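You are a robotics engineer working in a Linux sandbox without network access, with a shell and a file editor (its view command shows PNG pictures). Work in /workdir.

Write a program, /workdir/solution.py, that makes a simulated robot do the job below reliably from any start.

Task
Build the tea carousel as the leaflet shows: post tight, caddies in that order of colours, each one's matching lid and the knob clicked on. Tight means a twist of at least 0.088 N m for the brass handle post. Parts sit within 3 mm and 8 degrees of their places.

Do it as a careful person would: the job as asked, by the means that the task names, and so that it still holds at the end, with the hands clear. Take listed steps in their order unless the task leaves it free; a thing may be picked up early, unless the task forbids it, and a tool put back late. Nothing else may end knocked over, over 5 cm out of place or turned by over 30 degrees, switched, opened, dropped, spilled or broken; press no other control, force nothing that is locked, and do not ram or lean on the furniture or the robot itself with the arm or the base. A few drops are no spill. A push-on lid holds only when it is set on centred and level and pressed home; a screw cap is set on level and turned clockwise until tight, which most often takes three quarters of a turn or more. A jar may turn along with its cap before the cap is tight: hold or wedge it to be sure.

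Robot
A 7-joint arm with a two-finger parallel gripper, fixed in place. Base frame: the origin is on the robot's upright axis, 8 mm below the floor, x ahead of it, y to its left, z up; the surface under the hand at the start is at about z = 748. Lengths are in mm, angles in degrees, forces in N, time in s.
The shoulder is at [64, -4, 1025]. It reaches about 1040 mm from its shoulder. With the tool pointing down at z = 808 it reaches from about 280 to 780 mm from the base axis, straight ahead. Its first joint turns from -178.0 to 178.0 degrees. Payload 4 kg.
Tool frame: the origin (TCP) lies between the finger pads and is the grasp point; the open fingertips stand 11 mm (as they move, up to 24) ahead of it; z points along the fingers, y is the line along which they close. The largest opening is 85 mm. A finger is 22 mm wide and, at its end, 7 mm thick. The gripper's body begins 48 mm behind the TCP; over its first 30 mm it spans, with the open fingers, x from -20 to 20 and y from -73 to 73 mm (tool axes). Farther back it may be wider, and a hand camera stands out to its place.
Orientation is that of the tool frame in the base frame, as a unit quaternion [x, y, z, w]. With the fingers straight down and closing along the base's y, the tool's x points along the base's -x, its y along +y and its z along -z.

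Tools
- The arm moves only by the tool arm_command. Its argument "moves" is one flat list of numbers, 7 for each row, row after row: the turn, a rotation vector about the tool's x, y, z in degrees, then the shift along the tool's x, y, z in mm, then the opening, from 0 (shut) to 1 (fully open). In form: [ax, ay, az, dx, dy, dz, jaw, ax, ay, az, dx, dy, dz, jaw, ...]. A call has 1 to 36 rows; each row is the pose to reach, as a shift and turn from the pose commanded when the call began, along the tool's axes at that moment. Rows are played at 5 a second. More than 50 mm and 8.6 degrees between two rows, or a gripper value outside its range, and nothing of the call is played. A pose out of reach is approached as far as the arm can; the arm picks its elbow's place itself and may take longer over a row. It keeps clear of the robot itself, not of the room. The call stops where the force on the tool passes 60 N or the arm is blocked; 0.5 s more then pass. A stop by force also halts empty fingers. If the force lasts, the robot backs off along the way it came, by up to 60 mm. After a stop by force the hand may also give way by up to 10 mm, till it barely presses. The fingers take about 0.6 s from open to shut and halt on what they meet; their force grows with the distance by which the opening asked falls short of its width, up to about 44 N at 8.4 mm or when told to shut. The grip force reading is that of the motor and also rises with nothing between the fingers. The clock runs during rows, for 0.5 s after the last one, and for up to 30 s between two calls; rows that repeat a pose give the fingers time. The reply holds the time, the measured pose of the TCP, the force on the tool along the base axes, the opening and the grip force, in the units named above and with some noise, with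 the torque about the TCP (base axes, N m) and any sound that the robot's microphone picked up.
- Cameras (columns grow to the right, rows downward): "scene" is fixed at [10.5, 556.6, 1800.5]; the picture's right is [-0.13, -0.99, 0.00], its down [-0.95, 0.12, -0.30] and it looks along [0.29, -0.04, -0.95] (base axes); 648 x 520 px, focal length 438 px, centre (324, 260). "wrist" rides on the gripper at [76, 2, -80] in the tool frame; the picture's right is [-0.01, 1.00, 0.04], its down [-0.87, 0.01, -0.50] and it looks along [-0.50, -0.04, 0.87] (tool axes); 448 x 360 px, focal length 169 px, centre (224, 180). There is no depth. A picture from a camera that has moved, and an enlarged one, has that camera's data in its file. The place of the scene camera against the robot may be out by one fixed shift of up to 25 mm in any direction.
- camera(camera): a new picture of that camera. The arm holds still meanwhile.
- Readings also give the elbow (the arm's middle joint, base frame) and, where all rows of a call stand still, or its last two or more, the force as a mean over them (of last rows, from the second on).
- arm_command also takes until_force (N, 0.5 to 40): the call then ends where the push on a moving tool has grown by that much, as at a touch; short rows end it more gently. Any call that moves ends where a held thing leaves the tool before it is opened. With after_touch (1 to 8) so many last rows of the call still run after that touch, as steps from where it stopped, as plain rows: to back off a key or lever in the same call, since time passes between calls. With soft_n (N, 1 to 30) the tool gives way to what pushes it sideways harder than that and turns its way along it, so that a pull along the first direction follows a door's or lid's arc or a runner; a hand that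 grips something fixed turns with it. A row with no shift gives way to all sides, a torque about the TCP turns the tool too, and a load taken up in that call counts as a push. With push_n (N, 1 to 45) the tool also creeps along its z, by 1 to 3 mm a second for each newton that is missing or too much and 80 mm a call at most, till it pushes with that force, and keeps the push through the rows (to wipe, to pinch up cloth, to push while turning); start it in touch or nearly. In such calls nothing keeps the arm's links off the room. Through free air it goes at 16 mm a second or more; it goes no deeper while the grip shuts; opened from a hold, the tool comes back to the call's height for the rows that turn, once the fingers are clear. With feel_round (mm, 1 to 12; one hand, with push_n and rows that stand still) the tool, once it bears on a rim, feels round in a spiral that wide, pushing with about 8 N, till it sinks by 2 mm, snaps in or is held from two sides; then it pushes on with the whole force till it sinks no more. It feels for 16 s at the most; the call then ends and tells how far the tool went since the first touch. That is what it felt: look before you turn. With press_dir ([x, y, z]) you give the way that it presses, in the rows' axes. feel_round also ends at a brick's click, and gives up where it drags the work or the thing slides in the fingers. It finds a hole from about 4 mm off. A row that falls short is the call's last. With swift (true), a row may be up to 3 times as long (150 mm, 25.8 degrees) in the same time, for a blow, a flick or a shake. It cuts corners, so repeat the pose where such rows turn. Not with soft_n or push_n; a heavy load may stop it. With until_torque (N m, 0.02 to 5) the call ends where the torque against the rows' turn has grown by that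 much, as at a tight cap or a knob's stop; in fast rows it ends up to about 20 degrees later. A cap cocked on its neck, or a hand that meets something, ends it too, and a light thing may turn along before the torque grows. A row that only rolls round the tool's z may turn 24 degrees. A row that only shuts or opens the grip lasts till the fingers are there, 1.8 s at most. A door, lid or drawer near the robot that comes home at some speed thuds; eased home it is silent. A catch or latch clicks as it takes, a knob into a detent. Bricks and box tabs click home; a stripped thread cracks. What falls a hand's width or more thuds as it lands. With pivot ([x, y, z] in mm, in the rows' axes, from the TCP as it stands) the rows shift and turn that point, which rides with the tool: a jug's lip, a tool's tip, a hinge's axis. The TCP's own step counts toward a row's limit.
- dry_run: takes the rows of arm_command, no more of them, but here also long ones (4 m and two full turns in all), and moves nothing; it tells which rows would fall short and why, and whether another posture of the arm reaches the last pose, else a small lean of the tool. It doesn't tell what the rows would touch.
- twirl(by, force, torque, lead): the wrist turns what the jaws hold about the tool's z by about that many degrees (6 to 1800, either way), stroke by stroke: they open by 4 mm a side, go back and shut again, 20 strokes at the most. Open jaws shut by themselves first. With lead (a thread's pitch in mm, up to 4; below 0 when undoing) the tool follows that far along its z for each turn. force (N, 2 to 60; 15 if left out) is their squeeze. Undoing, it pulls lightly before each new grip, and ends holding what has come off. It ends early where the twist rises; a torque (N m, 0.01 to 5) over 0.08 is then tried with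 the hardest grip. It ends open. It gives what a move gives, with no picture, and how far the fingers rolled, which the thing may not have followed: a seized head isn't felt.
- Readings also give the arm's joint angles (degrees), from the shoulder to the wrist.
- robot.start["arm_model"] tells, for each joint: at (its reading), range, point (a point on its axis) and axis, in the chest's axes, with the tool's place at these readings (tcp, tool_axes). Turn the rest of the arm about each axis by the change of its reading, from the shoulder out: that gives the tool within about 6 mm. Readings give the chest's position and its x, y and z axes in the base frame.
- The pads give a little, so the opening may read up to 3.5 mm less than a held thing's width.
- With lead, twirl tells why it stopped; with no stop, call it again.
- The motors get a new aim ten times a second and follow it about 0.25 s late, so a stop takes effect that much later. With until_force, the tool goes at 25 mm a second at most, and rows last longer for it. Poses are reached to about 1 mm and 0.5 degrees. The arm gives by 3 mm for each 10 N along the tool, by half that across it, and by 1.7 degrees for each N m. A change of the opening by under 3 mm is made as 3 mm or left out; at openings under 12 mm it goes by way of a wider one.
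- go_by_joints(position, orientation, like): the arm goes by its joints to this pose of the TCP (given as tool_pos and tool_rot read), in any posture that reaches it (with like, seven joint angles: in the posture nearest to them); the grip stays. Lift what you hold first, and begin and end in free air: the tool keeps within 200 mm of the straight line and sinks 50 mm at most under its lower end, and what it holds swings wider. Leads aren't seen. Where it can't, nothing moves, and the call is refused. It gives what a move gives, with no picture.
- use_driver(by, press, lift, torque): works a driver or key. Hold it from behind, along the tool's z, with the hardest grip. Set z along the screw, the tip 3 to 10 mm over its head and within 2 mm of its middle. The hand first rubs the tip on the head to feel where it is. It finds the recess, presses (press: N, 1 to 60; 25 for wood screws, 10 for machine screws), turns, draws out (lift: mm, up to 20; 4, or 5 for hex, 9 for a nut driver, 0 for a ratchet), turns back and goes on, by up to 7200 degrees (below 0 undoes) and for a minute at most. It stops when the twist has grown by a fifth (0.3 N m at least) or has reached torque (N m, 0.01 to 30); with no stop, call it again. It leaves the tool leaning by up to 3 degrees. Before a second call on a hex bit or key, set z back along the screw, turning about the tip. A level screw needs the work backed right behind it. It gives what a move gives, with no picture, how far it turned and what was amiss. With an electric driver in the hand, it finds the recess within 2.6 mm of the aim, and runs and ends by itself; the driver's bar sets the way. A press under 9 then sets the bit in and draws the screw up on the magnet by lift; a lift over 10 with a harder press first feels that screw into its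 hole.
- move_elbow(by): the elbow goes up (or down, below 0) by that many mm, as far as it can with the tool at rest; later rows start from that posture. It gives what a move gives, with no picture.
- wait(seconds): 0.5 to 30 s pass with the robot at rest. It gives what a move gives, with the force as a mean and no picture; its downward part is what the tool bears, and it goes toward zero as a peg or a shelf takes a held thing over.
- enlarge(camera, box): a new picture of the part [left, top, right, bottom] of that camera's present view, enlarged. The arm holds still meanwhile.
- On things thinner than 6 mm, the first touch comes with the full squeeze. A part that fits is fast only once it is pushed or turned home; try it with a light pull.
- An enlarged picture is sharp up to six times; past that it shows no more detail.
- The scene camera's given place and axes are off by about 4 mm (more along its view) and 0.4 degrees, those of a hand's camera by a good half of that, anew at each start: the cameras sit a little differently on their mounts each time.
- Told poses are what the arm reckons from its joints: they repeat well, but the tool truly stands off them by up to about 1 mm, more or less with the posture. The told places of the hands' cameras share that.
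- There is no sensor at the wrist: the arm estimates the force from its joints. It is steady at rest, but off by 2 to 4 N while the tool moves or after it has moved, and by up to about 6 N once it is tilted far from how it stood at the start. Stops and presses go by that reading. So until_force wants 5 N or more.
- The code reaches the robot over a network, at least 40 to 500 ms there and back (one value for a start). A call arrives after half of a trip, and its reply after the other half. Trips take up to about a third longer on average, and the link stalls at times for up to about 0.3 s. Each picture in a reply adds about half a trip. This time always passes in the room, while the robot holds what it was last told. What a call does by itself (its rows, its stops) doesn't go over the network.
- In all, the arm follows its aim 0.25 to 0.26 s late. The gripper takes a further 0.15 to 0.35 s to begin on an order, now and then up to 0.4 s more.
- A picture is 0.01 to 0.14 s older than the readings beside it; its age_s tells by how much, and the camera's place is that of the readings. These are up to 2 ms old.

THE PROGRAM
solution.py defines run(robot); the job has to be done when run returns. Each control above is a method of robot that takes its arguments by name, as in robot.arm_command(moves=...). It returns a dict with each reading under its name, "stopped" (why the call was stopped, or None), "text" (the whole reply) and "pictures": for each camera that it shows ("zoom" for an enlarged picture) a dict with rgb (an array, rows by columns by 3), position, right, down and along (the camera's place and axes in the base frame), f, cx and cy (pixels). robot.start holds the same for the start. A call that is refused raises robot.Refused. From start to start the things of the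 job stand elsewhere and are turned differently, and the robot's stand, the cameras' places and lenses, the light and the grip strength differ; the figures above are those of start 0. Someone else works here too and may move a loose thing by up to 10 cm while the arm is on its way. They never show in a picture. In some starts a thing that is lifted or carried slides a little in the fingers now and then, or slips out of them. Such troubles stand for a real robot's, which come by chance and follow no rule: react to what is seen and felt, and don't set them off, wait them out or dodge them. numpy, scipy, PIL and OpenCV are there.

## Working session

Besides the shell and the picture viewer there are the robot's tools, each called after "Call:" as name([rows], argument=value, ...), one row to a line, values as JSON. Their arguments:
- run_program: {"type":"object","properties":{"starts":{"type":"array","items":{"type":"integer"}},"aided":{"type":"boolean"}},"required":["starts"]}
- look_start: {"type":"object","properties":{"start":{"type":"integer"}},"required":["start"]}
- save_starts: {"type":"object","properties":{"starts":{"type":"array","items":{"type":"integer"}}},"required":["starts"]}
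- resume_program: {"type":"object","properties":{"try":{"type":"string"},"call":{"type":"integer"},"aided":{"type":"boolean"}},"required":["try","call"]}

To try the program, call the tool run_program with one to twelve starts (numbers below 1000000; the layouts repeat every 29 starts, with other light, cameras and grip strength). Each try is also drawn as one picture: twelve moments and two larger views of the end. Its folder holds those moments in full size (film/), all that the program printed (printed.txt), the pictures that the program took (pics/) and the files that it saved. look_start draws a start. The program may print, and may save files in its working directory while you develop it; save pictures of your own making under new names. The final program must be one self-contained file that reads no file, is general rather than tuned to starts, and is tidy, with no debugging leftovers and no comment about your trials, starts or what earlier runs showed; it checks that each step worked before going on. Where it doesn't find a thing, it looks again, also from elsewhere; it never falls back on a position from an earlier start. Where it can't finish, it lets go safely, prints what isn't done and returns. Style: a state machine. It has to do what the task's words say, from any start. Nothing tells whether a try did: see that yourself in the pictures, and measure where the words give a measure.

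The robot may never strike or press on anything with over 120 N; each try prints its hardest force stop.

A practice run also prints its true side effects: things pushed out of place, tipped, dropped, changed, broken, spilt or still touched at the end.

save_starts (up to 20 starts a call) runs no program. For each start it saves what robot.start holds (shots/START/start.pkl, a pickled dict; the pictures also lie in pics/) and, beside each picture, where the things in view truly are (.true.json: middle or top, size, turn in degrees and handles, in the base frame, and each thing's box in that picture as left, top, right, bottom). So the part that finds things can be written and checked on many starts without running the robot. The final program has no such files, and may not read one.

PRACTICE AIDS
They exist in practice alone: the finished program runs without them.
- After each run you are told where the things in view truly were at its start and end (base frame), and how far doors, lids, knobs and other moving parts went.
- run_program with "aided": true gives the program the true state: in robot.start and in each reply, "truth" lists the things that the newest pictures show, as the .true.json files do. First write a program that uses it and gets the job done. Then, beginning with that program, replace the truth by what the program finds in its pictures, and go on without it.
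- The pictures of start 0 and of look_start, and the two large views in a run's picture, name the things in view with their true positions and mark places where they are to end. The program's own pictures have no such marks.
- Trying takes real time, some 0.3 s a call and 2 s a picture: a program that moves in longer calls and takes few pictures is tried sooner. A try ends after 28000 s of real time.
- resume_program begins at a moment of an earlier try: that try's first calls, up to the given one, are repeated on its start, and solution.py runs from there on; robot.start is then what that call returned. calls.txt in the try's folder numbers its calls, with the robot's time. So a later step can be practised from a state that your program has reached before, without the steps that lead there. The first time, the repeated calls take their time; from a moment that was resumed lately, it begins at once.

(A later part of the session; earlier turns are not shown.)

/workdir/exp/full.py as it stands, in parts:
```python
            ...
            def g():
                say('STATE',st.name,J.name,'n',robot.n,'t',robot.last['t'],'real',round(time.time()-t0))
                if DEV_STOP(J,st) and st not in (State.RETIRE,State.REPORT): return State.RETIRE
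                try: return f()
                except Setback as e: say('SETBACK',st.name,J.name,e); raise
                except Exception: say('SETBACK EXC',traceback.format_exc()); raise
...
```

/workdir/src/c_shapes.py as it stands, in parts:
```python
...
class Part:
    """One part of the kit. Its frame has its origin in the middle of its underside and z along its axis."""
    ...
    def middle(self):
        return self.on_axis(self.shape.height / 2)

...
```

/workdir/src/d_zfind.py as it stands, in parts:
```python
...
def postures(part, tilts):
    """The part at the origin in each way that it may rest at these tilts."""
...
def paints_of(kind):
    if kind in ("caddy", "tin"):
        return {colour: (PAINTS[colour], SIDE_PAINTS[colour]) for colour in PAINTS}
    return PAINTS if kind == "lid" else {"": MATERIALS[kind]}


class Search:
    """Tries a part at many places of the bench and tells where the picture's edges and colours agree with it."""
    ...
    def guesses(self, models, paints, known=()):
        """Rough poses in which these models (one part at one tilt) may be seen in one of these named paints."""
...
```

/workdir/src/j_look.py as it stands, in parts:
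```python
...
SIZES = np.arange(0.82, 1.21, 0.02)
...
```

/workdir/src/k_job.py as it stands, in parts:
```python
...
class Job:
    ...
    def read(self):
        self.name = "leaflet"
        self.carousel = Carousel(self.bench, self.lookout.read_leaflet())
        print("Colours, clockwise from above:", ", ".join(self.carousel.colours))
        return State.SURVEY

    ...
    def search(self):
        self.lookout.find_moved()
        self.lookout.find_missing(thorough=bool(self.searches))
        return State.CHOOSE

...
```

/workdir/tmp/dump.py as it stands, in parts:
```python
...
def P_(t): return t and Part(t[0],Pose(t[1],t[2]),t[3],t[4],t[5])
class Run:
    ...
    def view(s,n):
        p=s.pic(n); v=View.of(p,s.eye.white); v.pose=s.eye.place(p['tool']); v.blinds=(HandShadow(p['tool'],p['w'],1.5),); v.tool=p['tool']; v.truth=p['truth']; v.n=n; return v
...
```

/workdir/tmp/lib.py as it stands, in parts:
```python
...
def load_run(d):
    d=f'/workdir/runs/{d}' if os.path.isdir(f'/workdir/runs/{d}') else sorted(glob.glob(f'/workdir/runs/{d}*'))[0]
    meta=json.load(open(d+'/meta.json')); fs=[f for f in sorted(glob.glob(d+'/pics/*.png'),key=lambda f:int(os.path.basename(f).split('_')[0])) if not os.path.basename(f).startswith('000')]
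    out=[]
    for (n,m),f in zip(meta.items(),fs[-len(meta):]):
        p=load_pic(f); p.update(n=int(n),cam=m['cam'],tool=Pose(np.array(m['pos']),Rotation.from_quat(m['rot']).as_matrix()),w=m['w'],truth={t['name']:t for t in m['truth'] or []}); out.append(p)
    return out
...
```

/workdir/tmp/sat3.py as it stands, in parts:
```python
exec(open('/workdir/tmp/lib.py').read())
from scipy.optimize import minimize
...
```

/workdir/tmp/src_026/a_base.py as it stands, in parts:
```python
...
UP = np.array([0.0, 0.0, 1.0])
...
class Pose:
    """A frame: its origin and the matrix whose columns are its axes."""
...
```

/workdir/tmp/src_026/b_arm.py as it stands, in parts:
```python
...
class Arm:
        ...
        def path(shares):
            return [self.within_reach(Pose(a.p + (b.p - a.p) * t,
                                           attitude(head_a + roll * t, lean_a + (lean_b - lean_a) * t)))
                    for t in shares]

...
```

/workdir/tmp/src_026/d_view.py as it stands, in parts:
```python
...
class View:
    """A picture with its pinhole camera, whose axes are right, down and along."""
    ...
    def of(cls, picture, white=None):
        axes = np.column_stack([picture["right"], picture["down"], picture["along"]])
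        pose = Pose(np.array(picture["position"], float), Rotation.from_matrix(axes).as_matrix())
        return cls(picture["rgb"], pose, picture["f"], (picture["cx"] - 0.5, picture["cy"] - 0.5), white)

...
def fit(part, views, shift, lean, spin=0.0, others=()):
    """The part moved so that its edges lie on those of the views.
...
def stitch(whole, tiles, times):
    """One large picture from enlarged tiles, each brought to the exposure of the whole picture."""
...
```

View /workdir/tmp/a.png

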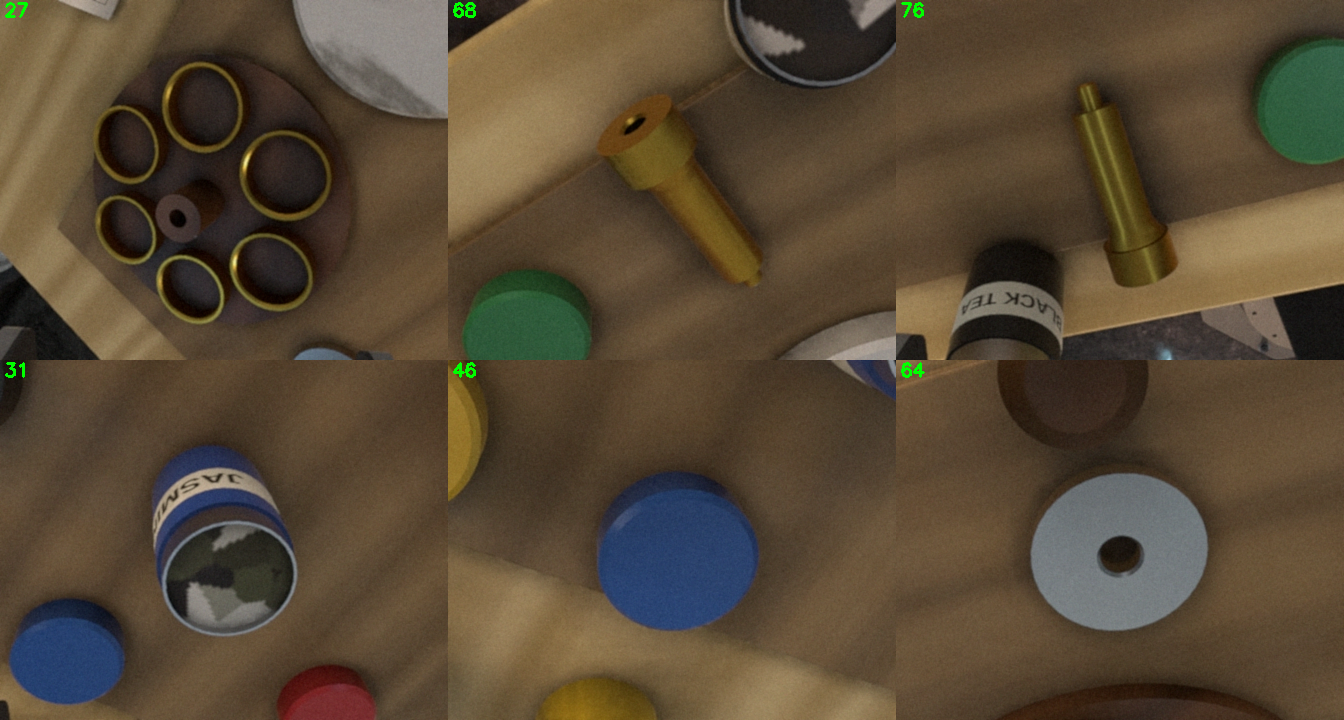

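```bash
cd /workdir && export OMP_NUM_THREADS=1 && cat > tmp/q2.py <<'E'
exec(open('/workdir/tmp/dump.py').read())
import re
rows=[]
for d in sorted(glob.glob('runs/0[123][16]_start*')):
    if not os.path.exists(d+'/dump.pkl') or d[5:8] in ('011','031'): continue
    L=open(d+'/log.txt').read().splitlines()
    def q(rx,n=99):
        v=[float(re.search(r' q(\d\.\d+) e',l).group(1)) for l in L if re.search(rx,l) and ' q0' in l][:n]
        return np.median(v) if v else np.nan
    R=Run(d[5:])
    if not R.dump: continue
    foot=P_(R.dump[0]['bench'][0]); n0=R.dump[0]['n']
    ns=[n for n in R.files if n<n0][-6:]
    qs=[fit(foot,[R.view(n)],0.7,0.2).quality for n in ns]
    rows.append((np.mean(qs),d[5:],q('^# id .*turntable',1),q(r'^# id .* caddy \[.*t0\.',5),q(r'^# id .*lid \[.*t0\.',5),q('^# id .*> post',2),q('^# id .*> knob',1),*qs))
for r in sorted(rows): print(f'{r[0]:.3f} {r[1]:14s}',' '.join(f'{v:.2f}' for v in r[2:]))
A=np.array([[r[0],*r[2:7]] for r in rows]); print(np.corrcoef(A.T)[0].round(2)); print([np.polyfit(np.log(A[:,0]),np.log(A[:,k]),1)[0].round(2) for k in range(1,6)])
E
python3 tmp/q2.py
```

```text
0.496 036_start102   0.40 0.53 0.52 0.41 0.51 0.45 0.50 0.59 0.49 0.49 0.46
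0.540 021_start15    0.49 0.62 0.61 0.48 0.57 0.52 0.52 0.63 0.54 0.51 0.51
0.573 016_start9     0.49 0.57 0.60 0.47 0.56 0.49 0.57 0.69 0.56 0.56 0.57
0.576 021_start10    0.55 0.64 0.59 0.51 0.53 0.52 0.60 0.65 0.59 0.55 0.54
0.584 021_start32    0.51 0.57 0.60 0.54 0.61 0.52 0.60 0.68 0.59 0.54 0.56
0.585 026_start62    0.63 0.71 0.60 0.56 0.64 0.51 0.59 0.70 0.60 0.56 0.56
0.585 021_start39    0.48 0.58 0.62 0.49 0.63 0.52 0.61 0.69 0.57 0.57 0.55
0.588 026_start69    0.59 0.69 0.61 0.61 0.60 0.55 0.56 0.68 0.62 0.56 0.55
0.590 021_start44    0.57 0.68 0.62 0.55 0.59 0.55 0.59 0.70 0.58 0.55 0.57
0.595 026_start71    0.50 0.55 0.65 0.56 0.67 0.53 0.60 0.71 0.61 0.57 0.55
0.601 036_start87    0.62 0.69 0.66 0.56 0.70 0.56 0.59 0.67 0.59 0.60 0.58
0.607 036_start92    0.57 0.69 0.67 0.59 0.65 0.55 0.60 0.70 0.61 0.59 0.59
0.607 036_start93    0.57 0.63 0.63 0.57 0.64 0.53 0.61 0.71 0.61 0.59 0.59
0.607 016_start7     0.56 0.67 0.64 0.58 0.64 0.56 0.61 0.70 0.63 0.58 0.57
0.611 036_start88    0.55 0.66 0.66 0.53 0.70 0.55 0.63 0.72 0.62 0.60 0.55
0.611 016_start0     0.58 0.65 0.68 0.60 0.64 0.58 0.61 0.70 0.59 0.60 0.58
0.612 016_start5     0.62 0.73 0.66 0.61 0.68 0.54 0.62 0.71 0.63 0.58 0.60
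0.615 026_start59    0.51 0.63 0.67 0.57 0.67 0.55 0.63 0.73 0.64 0.59 0.55
0.615 036_start95    0.56 0.66 0.68 0.60 0.62 0.56 0.61 0.72 0.61 0.59 0.61
0.618 026_start66    0.49 0.59 0.64 0.59 0.68 0.54 0.62 0.74 0.64 0.59 0.57
0.618 021_start35    0.55 0.62 0.68 0.62 0.64 0.56 0.63 0.72 0.59 0.61 0.59
0.621 026_start63    0.57 0.65 0.67 0.64 0.72 0.58 0.61 0.73 0.61 0.60 0.59
0.627 036_start90    0.63 0.71 0.63 0.58 0.68 0.56 0.64 0.73 0.63 0.57 0.62
0.627 036_start94    0.63 0.69 0.67 0.63 0.74 0.56 0.65 0.72 0.61 0.59 0.63
0.631 016_start2     0.55 0.62 0.67 0.56 0.70 0.56 0.63 0.75 0.61 0.60 0.62
0.637 036_start97    0.56 0.64 0.67 0.54 0.65 0.56 0.67 0.73 0.63 0.60 0.61
0.637 026_start60    0.63 0.71 0.64 0.51 0.62 0.59 0.65 0.73 0.64 0.60 0.61
0.641 026_start70    0.59 0.72 0.68 0.66 0.73 0.57 0.63 0.77 0.63 0.60 0.64
0.643 021_start30    0.64 0.76 0.67 0.67 0.67 0.59 0.65 0.73 0.66 0.60 0.63
0.648 026_start58    0.57 0.67 0.66 0.65 0.73 0.59 0.65 0.76 0.65 0.63 0.62
0.649 021_start37    0.60 0.70 0.70 0.65 0.70 0.60 0.64 0.75 0.67 0.62 0.61
0.649 036_start96    0.63 0.68 0.66 0.62 0.67 0.56 0.68 0.76 0.63 0.61 0.64
0.652 021_start36    0.59 0.69 0.69 0.57 0.73 0.59 0.68 0.75 0.65 0.61 0.63
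0.655 026_start73    0.60 0.72 0.74 0.68 0.76 0.59 0.64 0.79 0.63 0.64 0.65
0.657 021_start13    0.61 0.69 0.72 0.60 0.75 0.59 0.66 0.75 0.67 0.63 0.64
0.659 016_start12    0.63 0.77 0.69 0.53 0.75 0.61 0.65 0.79 0.65 0.60 0.65
0.659 026_start61    0.59 0.64 0.68 0.68 0.74 0.57 0.68 0.78 0.65 0.63 0.64
0.664 016_start3     0.66 0.72 0.64 0.52 0.69 0.60 0.70 0.75 0.65 0.63 0.64
0.676 021_start33    0.66 0.78 0.69 0.65 0.78 0.60 0.68 0.80 0.69 0.64 0.64
0.677 016_start11    0.65 0.77 0.75 0.65 0.73 0.60 0.68 0.78 0.67 0.65 0.68
0.679 026_start65    0.63 0.70 0.71 0.55 0.78 0.59 0.71 0.79 0.70 0.62 0.66
0.685 021_start40    0.67 0.74 0.71 0.66 0.75 0.60 0.71 0.78 0.68 0.66 0.67
0.697 016_start8     0.68 0.79 0.68 0.71 0.77 0.66 0.71 0.82 0.69 0.64 0.68
0.707 036_start89    0.64 0.74 0.67 0.55 0.78 0.65 0.74 0.81 0.72 0.65 0.67
[1.   0.79 0.73 0.81 0.63 0.87]
[np.float64(1.29), np.float64(1.02), np.float64(0.8), np.float64(1.08), np.float64(1.34)]
```

```bash
cd /workdir && export OMP_NUM_THREADS=1 && cat exp/dev.py; cat tmp/lib.py | head -30; head -30 runs/036_start98/log.txt | cut -c1-170
```

```text
import json, pickle, time, traceback
DEV_MODEL={'at': [46.62, 15.32, -1.07, 87.85, 0.19, 76.88, 132.27], 'range': [[-175.0, 175.0], [-126.0, 126.0], [-175.0, 175.0], [2.0, 145.0], [-175.0, 175.0], [-117.0, 117.0], [-175.0, 175.0]], 'point': [[60.0, 0.0, -128.4], [63.9, -3.7, 0.0], [106.7, 32.3, 202.9], [140.2, 77.0, 405.8], [272.0, 231.5, 358.4], [341.2, 307.9, 334.2], [340.8, 308.1, 166.8]], 'axis': [[0.0, 0.0, 1.0], [-0.7269, 0.6868, 0.0], [-0.1815, -0.1921, -0.9645], [-0.7391, 0.6735, 0.005], [-0.655, -0.7205, 0.2278], [-0.7397, 0.673, 0.0018], [0.0019, -0.0006, 1.0]], 'slides': [False, False, False, False, False, False, False], 'tcp': [340.5, 308.2, 24.7], 'tool_axes': [[-1.0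, 0.0005, 0.0019], [0.0005, 1.0, 0.0006], [-0.0019, 0.0006, -1.0]]}
class Spy:
    """dev only: logs every call"""
    def __init__(s, robot):
        s.r=robot; s.start=robot.start; s.Refused=robot.Refused; s.n=0; s.log=open('log.txt','w'); s.last=robot.start; s.meta={}
        s.start.setdefault('arm_model',DEV_MODEL); s.truth={}; s.note(s.start)
    def note(s,r):
        for t in r.get('truth',[]) or []: s.truth[t['name']]=t
    def say(s,*a):
        print('#',*a,file=s.log,flush=True)
    def __getattr__(s,name):
        f=getattr(s.r,name)
        def g(**k):
            try: r=f(**k)
            except s.Refused as e:
                s.n+=1; print(s.n,name,'REFUSED',e,file=s.log,flush=True); raise
            s.n+=1; s.note(r)
            kk={a:(len(b)//7 if a=='moves' else (np.round(b,2).tolist() if not isinstance(b,(str,bool)) else b)) for a,b in k.items()}
            if 'tool_pos' in r:
                s.last=r
                extra=[l for l in r['text'].split('\n') if l.split(':')[0] not in ('t','tool_pos','tool_rot','force','mean force','moment','gripper_width','gripper_force','joint angles','elbow','chest position','chest axes',"joints allow a turn about the tool's z of")]
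                print(s.n,name[:5],kk,'t',r['t'],'p',r['tool_pos'],'F',r.get('mean force',r['force']),'M',r['moment'],'w',r['gripper_width'],r['gripper_force'],'q',[round(q) for q in r['joint angles']],extra or '',file=s.log,flush=True)
            elif r['pictures']:
                s.meta[s.n]=dict(cam=k['camera'],pos=s.last['tool_pos'],rot=s.last['tool_rot'],w=s.last['gripper_width'],truth=r.get('truth'))
                json.dump(s.meta,open('meta.json','w'))
                print(s.n,name,kk,file=s.log,flush=True)
            else: print(s.n,name,kk,r['text'],file=s.log,flush=True)
            return r
        return g
import glob,json,os,sys,pickle
for f in sorted(glob.glob('/workdir/src/*.py')): exec(compile(open(f).read(),f,'exec'))
from PIL import Image
def load_pic(f):
    d=json.load(open(f[:-4]+'.json')); d={k:np.array(v) if isinstance(v,list) else v for k,v in d.items()}
    d['rgb']=np.array(Image.open(f).convert('RGB')); d['file']=f; return d
def load_run(d):
    d=f'/workdir/runs/{d}' if os.path.isdir(f'/workdir/runs/{d}') else sorted(glob.glob(f'/workdir/runs/{d}*'))[0]
    meta=json.load(open(d+'/meta.json')); fs=[f for f in sorted(glob.glob(d+'/pics/*.png'),key=lambda f:int(os.path.basename(f).split('_')[0])) if not os.path.basename(f).startswith('000')]
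    out=[]
    for (n,m),f in zip(meta.items(),fs[-len(meta):]):
        p=load_pic(f); p.update(n=int(n),cam=m['cam'],tool=Pose(np.array(m['pos']),Rotation.from_quat(m['rot']).as_matrix()),w=m['w'],truth={t['name']:t for t in m['truth'] or []}); out.append(p)
    return out
def montage(ims,cols,out):
    w=max(i.shape[1] for i in ims);h=max(i.shape[0] for i in ims)
    m=np.zeros((h*((len(ims)+cols-1)//cols),w*cols,3),np.uint8)
    for k,i in enumerate(ims): m[(k//cols)*h:(k//cols)*h+i.shape[0],(k%cols)*w:(k%cols)*w+i.shape[1]]=i if i.ndim==3 else i[...,None]
    Image.fromarray(m).save('/workdir/tmp/'+out)
def draw(view,parts,others=(),k=2,crop=None,names=False,spacing=1.5):
    im=cv2.resize(np.clip(view.rgb,0,255).astype('u1'),None,fx=k,fy=k,interpolation=cv2.INTER_CUBIC if k>=1 else cv2.INTER_AREA)
    for p in parts:
        pts,_=p.outline(view,[o for o in others if o is not p],max(spacing,3*view.pixel_size(p.middle)/k))
        for u in (view.project(pts)+.5)*k-.5:
            x,y=np.round(u).astype(int); im[y:y+1+(k>=2),x:x+1+(k>=2)]=(255,0,255) if p.colour!='red' else (0,255,255)
        if names:
            u=(view.project(p.middle)*k).astype(int); cv2.putText(im,f'{p.name} {p.quality:.2f}',(int(u[0])-40,int(u[1])),0,.4,(0,255,0))
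    return im
def upright(kind,c,s,colour=''):
    return Part(kind,Pose(np.array(c,float)-UP*SHAPES[kind].height*s/2,np.eye(3)),s,colour)
1 camera {'camera': 'wrist'}
# STATE MEASURE foot n 1 t 0.0 real 0
2 arm_c {'moves': 23} t 5.3 p [302.6, -149.6, 1092.8] F [1.27, 0.94, -0.03] M [-0.15, 0.19, -0.07] w 85.3 0.0 q [-36, -4, -4, 101, 0, 82, 91] 
3 camera {'camera': 'scene'}
4 enlarge {'camera': 'scene', 'box': [0.0, 0.0, 216.0, 173.33]}
5 enlarge {'camera': 'scene', 'box': [216.0, 0.0, 432.0, 173.33]}
6 enlarge {'camera': 'scene', 'box': [432.0, 0.0, 648.0, 173.33]}
7 enlarge {'camera': 'scene', 'box': [0.0, 173.33, 216.0, 346.67]}
8 enlarge {'camera': 'scene', 'box': [216.0, 173.33, 432.0, 346.67]}
9 enlarge {'camera': 'scene', 'box': [432.0, 173.33, 648.0, 346.67]}
10 enlarge {'camera': 'scene', 'box': [0.0, 346.67, 216.0, 520.0]}
11 enlarge {'camera': 'scene', 'box': [216.0, 346.67, 432.0, 520.0]}
12 enlarge {'camera': 'scene', 'box': [432.0, 346.67, 648.0, 520.0]}
13 arm_c {'moves': 9} t 8.5 p [337.1, 65.0, 1093.3] F [-0.25, 1.3, -1.19] M [-0.25, -0.04, -0.09] w 85.3 0.1 q [-14, -3, -25, 101, -2, 82, 93] 
14 arm_c {'moves': 11} t 38.9 p [293.6, 388.2, 1003.6] F [-0.39, 0.52, -0.77] M [0.03, -0.03, -0.04] w 85.3 0.1 q [28, 29, -48, 86, 22, 75, 69] 
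15 enlarge {'camera': 'wrist', 'box': [215.2, 85.24, 349.04, 192.8]}
16 arm_c {'moves': 8} t 42.4 p [450.0, 432.8, 897.1] F [1.57, 1.83, -1.88] M [-0.3, 0.41, 0.19] w 85.3 0.1 q [15, 62, -51, 58, 14, 79, 95] 
17 enlarge {'camera': 'wrist', 'box': [175.43, 91.82, 305.39, 196.25]}
18 arm_c {'moves': 17} t 46.8 p [376.3, 471.6, 1094.2] F [0.16, 0.36, -0.13] M [0.0, 0.02, -0.13] w 85.3 0.0 q [42, 26, -23, 68, 12, 73, -8] 
19 enlarge {'camera': 'wrist', 'box': [181.53, 108.61, 258.82, 170.72]}
20 arm_c {'moves': 9} t 49.7 p [385.8, 491.1, 870.6] F [0.9, 0.51, -0.67] M [-0.1, 0.16, -0.07] w 85.3 0.1 q [46, 48, -20, 68, 16, 66, -11] 
21 enlarge {'camera': 'wrist', 'box': [134.81, 57.47, 305.81, 194.88]}
22 arm_c {'moves': 15} t 53.7 p [333.7, 386.1, 1009.5] F [1.09, 0.88, -0.72] M [-0.14, 0.14, -0.08] w 85.3 0.0 q [54, 24, 0, 82, 0, 74, -88] 
23 enlarge {'camera': 'wrist', 'box': [107.43, 89.66, 207.48, 170.06]}
24 arm_c {'moves': 8} t 56.4 p [309.1, 528.1, 898.6] F [-1.65, 0.45, 0.28] M [0.02, -0.39, 0.01] w 85.3 0.1 q [83, 52, 9, 60, 21, 80, -116] 
25 enlarge {'camera': 'wrist', 'box': [133.85, 87.73, 265.23, 193.3]}
# STATE READ foot n 25 t 56.4 real 209
# STATE SURVEY leaflet n 25 t 56.4 real 210
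26 arm_c {'moves': 10} t 63.0 p [325.3, 672.6, 914.7] F [0.0, 1.06, -0.43] M [-0.21, -0.01, -0.01] w 85.3 0.0 q [66, 56, -5, 42, 3, 70, -101] 
27 enlarge {'camera': 'wrist', 'box': [160.77, 117.64, 294.81, 225.35]}
```

```bash
cd /workdir && export OMP_NUM_THREADS=1 && cat > tmp/m1.py <<'E'
exec(open('/workdir/tmp/lib.py').read())
import resource,time,tracemalloc
P=load_run('036_start98'); sc=[p for p in P if p['cam']=='scene']
rss=lambda: resource.getrusage(0).ru_maxrss//1024
print('base',rss()); tracemalloc.start()
def rep(n,t): print(n,round(time.time()-t,1),'s peak',tracemalloc.get_traced_memory()[1]>>20,'now',tracemalloc.get_traced_memory()[0]>>20,'rss',rss()); tracemalloc.reset_peak()
t=time.time(); v=View.of(stitch(sc[0],sc[1:10],3)); rep('view',t)
t=time.time(); S=Search(v,np.array([401,514,736.]),560); rep('search',t)
t=time.time(); g=S.guesses([Part("foot", Pose(UP * 4, np.eye(3)), size) for size in SIZES],paints_of('foot')); rep('foot',t)
for kind,tilt in (('turntable',0),('caddy',0),('lid',0),('knob',0),('post',95),('caddy',18),('caddy',90)):
    t=time.time(); g=S.guesses(postures(Part(kind,Pose(np.zeros(3),np.eye(3)),.95),[tilt]),paints_of(kind)); rep((kind,tilt,g[0].middle.round(),round(g[0].quality,3),len(g)),t)
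E
python3 tmp/m1.py
```

```text
base 125
view 0.6 s peak 164 now 69 rss 293
search 0.3 s peak 234 now 100 rss 373
foot 51.0 s peak 230 now 100 rss 373
('turntable', 0, array([249., 720., 757.]), 0.875, 1) 1.5 s peak 184 now 100 rss 373
('caddy', 0, array([465., 414., 764.]), 1.006, 60) 3.3 s peak 121 now 100 rss 373
('lid', 0, array([251., 420., 743.]), 1.048, 60) 1.6 s peak 159 now 100 rss 373
('knob', 0, array([101., 552., 751.]), 0.613, 60) 1.0 s peak 133 now 100 rss 373
('post', 95, array([163., 606., 747.]), 0.248, 13) 4.9 s peak 470 now 100 rss 612
('caddy', 18, array([585., 334., 770.]), 0.752, 60) 25.2 s peak 142 now 100 rss 612
('caddy', 90, array([505., 646., 757.]), 0.939, 60) 73.1 s peak 290 now 100 rss 612
```

```bash
cd /workdir; tmp/calls 036_start102 230 245 300; grep -n -B2 "SETBACK" runs/036_start102/log.txt | grep arm_c | sed -E 's/ F \[.*\] w / w /' | cut -c1-260; for r in 87 92; do n=$(grep -B1 "did not get hold of the knob" runs/036_start$r/log.txt | head -1 | cut -d' ' -f1); tmp/calls 036_start$r $((n-5)) $n 200; tmp/say 036_start$r | grep -B2 -A3 "did not get hold of the knob" | cut -c1-150; done
```

```text
230 m12} t 758.0 p [-55.8,466.3,1012.9] F [2.29,0.9,-0.75] Mz 0.19 w 85.3 0.0 q [90,18,-18,93,6,58,-121] 
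232 m19} t 763.5 p [363.6,65.1,1013.6] F [-0.22,0.4,-0.97] Mz 0.0 w 85.3 0.1 q [44,-7,30,120,3,54,-117] 
234 m9} t 766.9 p [303.9,193.2,1012.8] F [1.34,0.01,0.94] Mz 0.09 w 85.3 0.0 q [54,-6,16,120,0,54,-113] 
236 m9} t 770.3 p [191.7,281.8,1012.4] F [1.2,-0.4,0.98] Mz 0.13 w 85.3 0.0 q [68,-6,5,120,-1,54,-112] 
238 m9} t 775.6 p [52.2,309.0,1013.1] F [1.83,0.3,-0.01] Mz 0.17 w 85.3 0.0 q [78,-6,-10,119,-4,54,-109] 
240 m9} t 778.0 p [-32.0,288.2,1013.4] F [2.2,1.0,0.1] Mz 0.07 w 85.3 0.0 q [90,-6,-15,120,-4,55,-108] ["out of reach,approached as far as the arm can: row 4 (row 4: the arm would meet the robots body; short by 3.0 mm and 1.0 degrees)"]
241 m5} t 779.0 p [-31.4,288.4,1013.3] F [2.5,1.2,0.1] Mz 0.06 w 85.3 0.0 q [89,-6,-14,120,-4,55,-108] ["out of reach,approached as far as the arm can: row 1 (row 1: the arm would meet the robots body; short by 12.0 mm and 2.0 degrees)"]
242 m4} t 780.5 p [-31.4,288.4,1013.3] F [2.48,1.3,0.21] Mz 0.07 w 85.3 0.1 q [89,-6,-14,120,-4,55,-108] 
243 m3} t 781.9 p [-31.4,288.5,1013.3] F [2.47,1.29,0.17] Mz 0.07 w 85.3 0.1 q [89,-6,-14,120,-4,55,-108] 
244 m6} t 782.9 p [-31.3,288.4,1014.6] F [1.7,0.8,-0.6] Mz 0.06 w 85.3 0.1 q [89,-6,-14,119,-4,56,-108] ["out of reach,approached as far as the arm can: row 1 (row 1: the arm would meet the robots body; short by 3.0 mm and 0.0 degrees)"]
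245 m15} t 786.7 p [13.4,690.6,859.6] F [1.34,0.28,0.53] Mz 0.17 w 85.3 0.0 q [92,53,-4,59,5,56,-123] 
327-240 arm_c {'moves': 9} t 778.0 p [-32.0, 288.2, 1013.4] w 85.3 0.0 q [90, -6, -15, 120, -4, 55, -108] ["out of reach, approached as far as the arm can: row 4 (row 4: the arm would meet the robot's body; short by 3.0 mm and 1.0 degrees)"]
328-241 arm_c {'moves': 5} t 779.0 p [-31.4, 288.4, 1013.3] w 85.3 0.0 q [89, -6, -14, 120, -4, 55, -108] ["out of reach, approached as far as the arm can: row 1 (row 1: the arm would meet the robot's body; short by 12.0 mm and 2.0 degrees)"]
472-348 arm_c {'moves': 9} t 1122.6 p [-30.5, 288.5, 1013.3] w 85.3 0.0 q [85, -6, -18, 120, -5, 55, -107] ["out of reach, approached as far as the arm can: row 4 (row 4: the arm would meet the robot's body; short by 5.0 mm and 1.0 degrees)"]
473-349 arm_c {'moves': 5} t 1123.6 p [-29.7, 288.8, 1013.1] w 85.3 0.1 q [85, -6, -18, 120, -5, 55, -107] ["out of reach, approached as far as the arm can: row 1 (row 1: the arm would meet the robot's body; short by 12.0 mm and 2.0 degrees)"]
613-454 arm_c {'moves': 9} t 1458.5 p [-40.8, 310.0, 1016.2] w 85.3 0.0 q [172, -9, 55, 118, 13, 56, 98] ["out of reach, approached as far as the arm can: row 3 (row 3: the arm would meet the robot's body; short by 40.0 mm and 7.0 degrees)"]
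614-455 arm_c {'moves': 7} t 1459.4 p [-41.4, 309.0, 1016.2] w 85.3 0.1 q [172, -9, 55, 118, 13, 56, 98] ["out of reach, approached as far as the arm can: row 1 (row 1: the arm would meet the robot's body; short by 13.0 mm and 2.0 degrees)"]
620-459 arm_c {'moves': 15} t 1465.0 p [-37.4, 328.1, 1015.7] w 85.3 0.1 q [168, -5, 57, 116, 7, 55, 106] ["out of reach, approached as far as the arm can: row 3 (row 3: the arm would meet the robot's body; short by 40.0 mm and 1.0 degrees)"]
621-460 arm_c {'moves': 13} t 1466.0 p [-37.6, 328.0, 1015.8] w 85.3 0.1 q [168, -5, 57, 116, 8, 55, 106] ["out of reach, approached as far as the arm can: row 1 (row 1: the arm would meet the robot's body; short by 17.0 mm and 0.0 degrees)"]
771-572 arm_c {'moves': 9} t 1823.1 p [-29.7, 288.5, 1012.8] w 85.3 0.1 q [89, -6, -15, 120, -4, 55, -108] ["out of reach, approached as far as the arm can: row 4 (row 4: the arm would meet the robot's body; short by 5.0 mm and 1.0 degrees)"]
772-573 arm_c {'moves': 5} t 1824.0 p [-29.6, 288.5, 1012.8] w 85.3 0.1 q [88, -6, -15, 120, -4, 55, -108] ["out of reach, approached as far as the arm can: row 1 (row 1: the arm would meet the robot's body; short by 12.0 mm and 2.0 degrees)"]
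934-693 arm_c {'moves': 9} t 2221.6 p [-28.0, 288.8, 1012.7] w 85.3 0.1 q [89, -6, -15, 120, -4, 55, -108] ["out of reach, approached as far as the arm can: row 4 (row 4: the arm would meet the robot's body; short by 6.0 mm and 1.0 degrees)"]
935-694 arm_c {'moves': 5} t 2222.6 p [-27.8, 289.3, 1013.0] w 85.3 0.1 q [88, -6, -15, 120, -4, 55, -108] ["out of reach, approached as far as the arm can: row 1 (row 1: the arm would meet the robot's body; short by 13.0 mm and 2.0 degrees)"]
1090-809 arm_c {'moves': 9} t 2615.3 p [-40.4, 309.6, 1015.8] w 85.3 0.0 q [173, -9, 56, 118, 13, 56, 98] ["out of reach, approached as far as the arm can: row 3 (row 3: the arm would meet the robot's body; short by 40.0 mm and 7.0 degrees)"]
1091-810 arm_c {'moves': 7} t 2616.3 p [-40.3, 309.7, 1015.9] w 85.3 0.0 q [173, -9, 56, 118, 13, 56, 98] ["out of reach, approached as far as the arm can: row 1 (row 1: the arm would meet the robot's body; short by 14.0 mm and 2.0 degrees)"]
1097-814 arm_c {'moves': 15} t 2622.2 p [-33.9, 335.9, 1020.6] w 85.3 0.1 q [164, -3, 56, 114, 5, 56, 109] ["out of reach, approached as far as the arm can: row 3 (row 3: the arm would meet the robot's body; short by 30.0 mm and 1.0 degrees)"]
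1098-815 arm_c {'moves': 13} t 2623.1 p [-33.8, 336.0, 1020.7] w 85.3 0.1 q [164, -3, 56, 114, 5, 56, 109] ["out of reach, approached as far as the arm can: row 1 (row 1: the arm would meet the robot's body; short by 16.0 mm and 0.0 degrees)"]
1104-819 arm_c {'moves': 15} t 2631.6 p [57.0, 424.6, 1028.9] w 85.3 0.1 q [122, 10, 38, 102, -8, 59, 129] ["out of reach, approached as far as the arm can: row 5 (row 5: the arm would meet the robot's body; short by 16.0 mm and 1.0 degrees)"]
1105-820 arm_c {'moves': 10} t 2632.5 p [57.0, 424.6, 1028.9] w 85.3 0.2 q [122, 10, 38, 102, -8, 59, 129] ["out of reach, approached as far as the arm can: row 1 (row 1: the arm would meet the robot's body; short by 17.0 mm and 1.0 degrees)"]
1111-824 arm_c {'moves': 12} t 2638.9 p [72.8, 434.8, 1053.8] w 85.3 0.0 q [120, 10, 38, 97, -8, 64, 130] ["out of reach, approached as far as the arm can: row 3 (row 3: the arm would meet the robot's body; short by 42.0 mm and 3.0 degrees)"]
1112-825 arm_c {'moves': 10} t 2640.6 p [73.2, 435.5, 1054.1] w 85.3 0.1 q [119, 10, 38, 97, -8, 64, 130] ["out of reach, approached as far as the arm can: row 1 (row 1: the arm would meet the robot's body; short by 16.0 mm and 1.0 degrees)"]
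231 m18} t 486.0 p [291.9,571.4,954.9] F [0.5,0.97,-1.11] Mz -0.14 w 84.8 0.2 q [42,49,-57,70,47,70,54] 
233 m21} t 492.2 p [146.0,519.1,851.0] F [0.76,0.72,-0.72] Mz -0.04 w 44.8 0.1 q [63,45,-32,85,26,58,-56] 
235 m17,uf7.0} t 496.5 p [145.1,520.4,788.2] F [0.78,0.88,-1.24] Mz -0.02 w 44.8 0.1 q [64,50,-28,88,29,50,-58] 
236 m3} t 498.3 p [145.2,520.7,787.9] F [0.39,0.84,-0.84] Mz -0.05 w 0.0 75.4 q [64,50,-29,87,28,50,-58] 
plan 2.4 (((0.0),0),0,45)
refit 234 knob [145.1,520.3,756.0] t0.0 q0.70 e123 d [-0.9,0.1,0.1] |[-1.0,0.3,-0.3] t0
SETBACK PICK knob the fingers did not get hold of the knob
RECOVER knob n 236 t 498.3 real 884
id 241 g0.70 t0 -> knob [146.3,518.8,755.9] t4.0 q0.01 e-66 d 2.4 | nothing
follow 243 turntable [367.7,584.5,782.3] t0.0 q0.60 e1209 d [-0.7,0.1,-0.5] spin -0.0 |[-0.3,0.5,-1.0] t0
219 m23} t 465.9 p [106.5,467.9,844.7] F [-0.45,1.41,0.14] Mz -0.16 w 44.7 0.1 q [63,40,-33,97,27,51,-47] 
221 m17,uf7.0} t 470.3 p [106.6,469.1,782.4] F [0.77,0.53,0.68] Mz -0.1 w 44.7 0.1 q [66,46,-29,100,31,43,-50] 
222 m3} t 471.6 p [106.0,468.3,782.0] F [0.4,0.3,0.3] Mz -0.14 w 44.7 0.0 q [66,46,-29,100,30,42,-51] 
223 m3} t 473.4 p [106.0,468.2,781.9] F [0.35,0.38,0.29] Mz -0.13 w 0.0 41.2 q [66,46,-29,100,30,42,-51] 
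plan 2.1 (((0.0),0),0,45)
refit 220 knob [106.5,468.5,749.8] t0.1 q0.70 e124 d [0.1,0.3,-0.0] |[-0.5,-0.5,0.3] t0
SETBACK PICK knob the fingers did not get hold of the knob
RECOVER knob n 223 t 473.4 real 842
id 228 g0.70 t0 -> knob [87.8,459.4,748.8] t3.4 q0.07 e-52 d 21.6 | nothing
follow 230 turntable [348.7,578.8,775.8] t0.0 q0.57 e1111 d [-0.3,0.4,0.1] spin -0.1 |[-0.3,-0.2,0.4] t0
```

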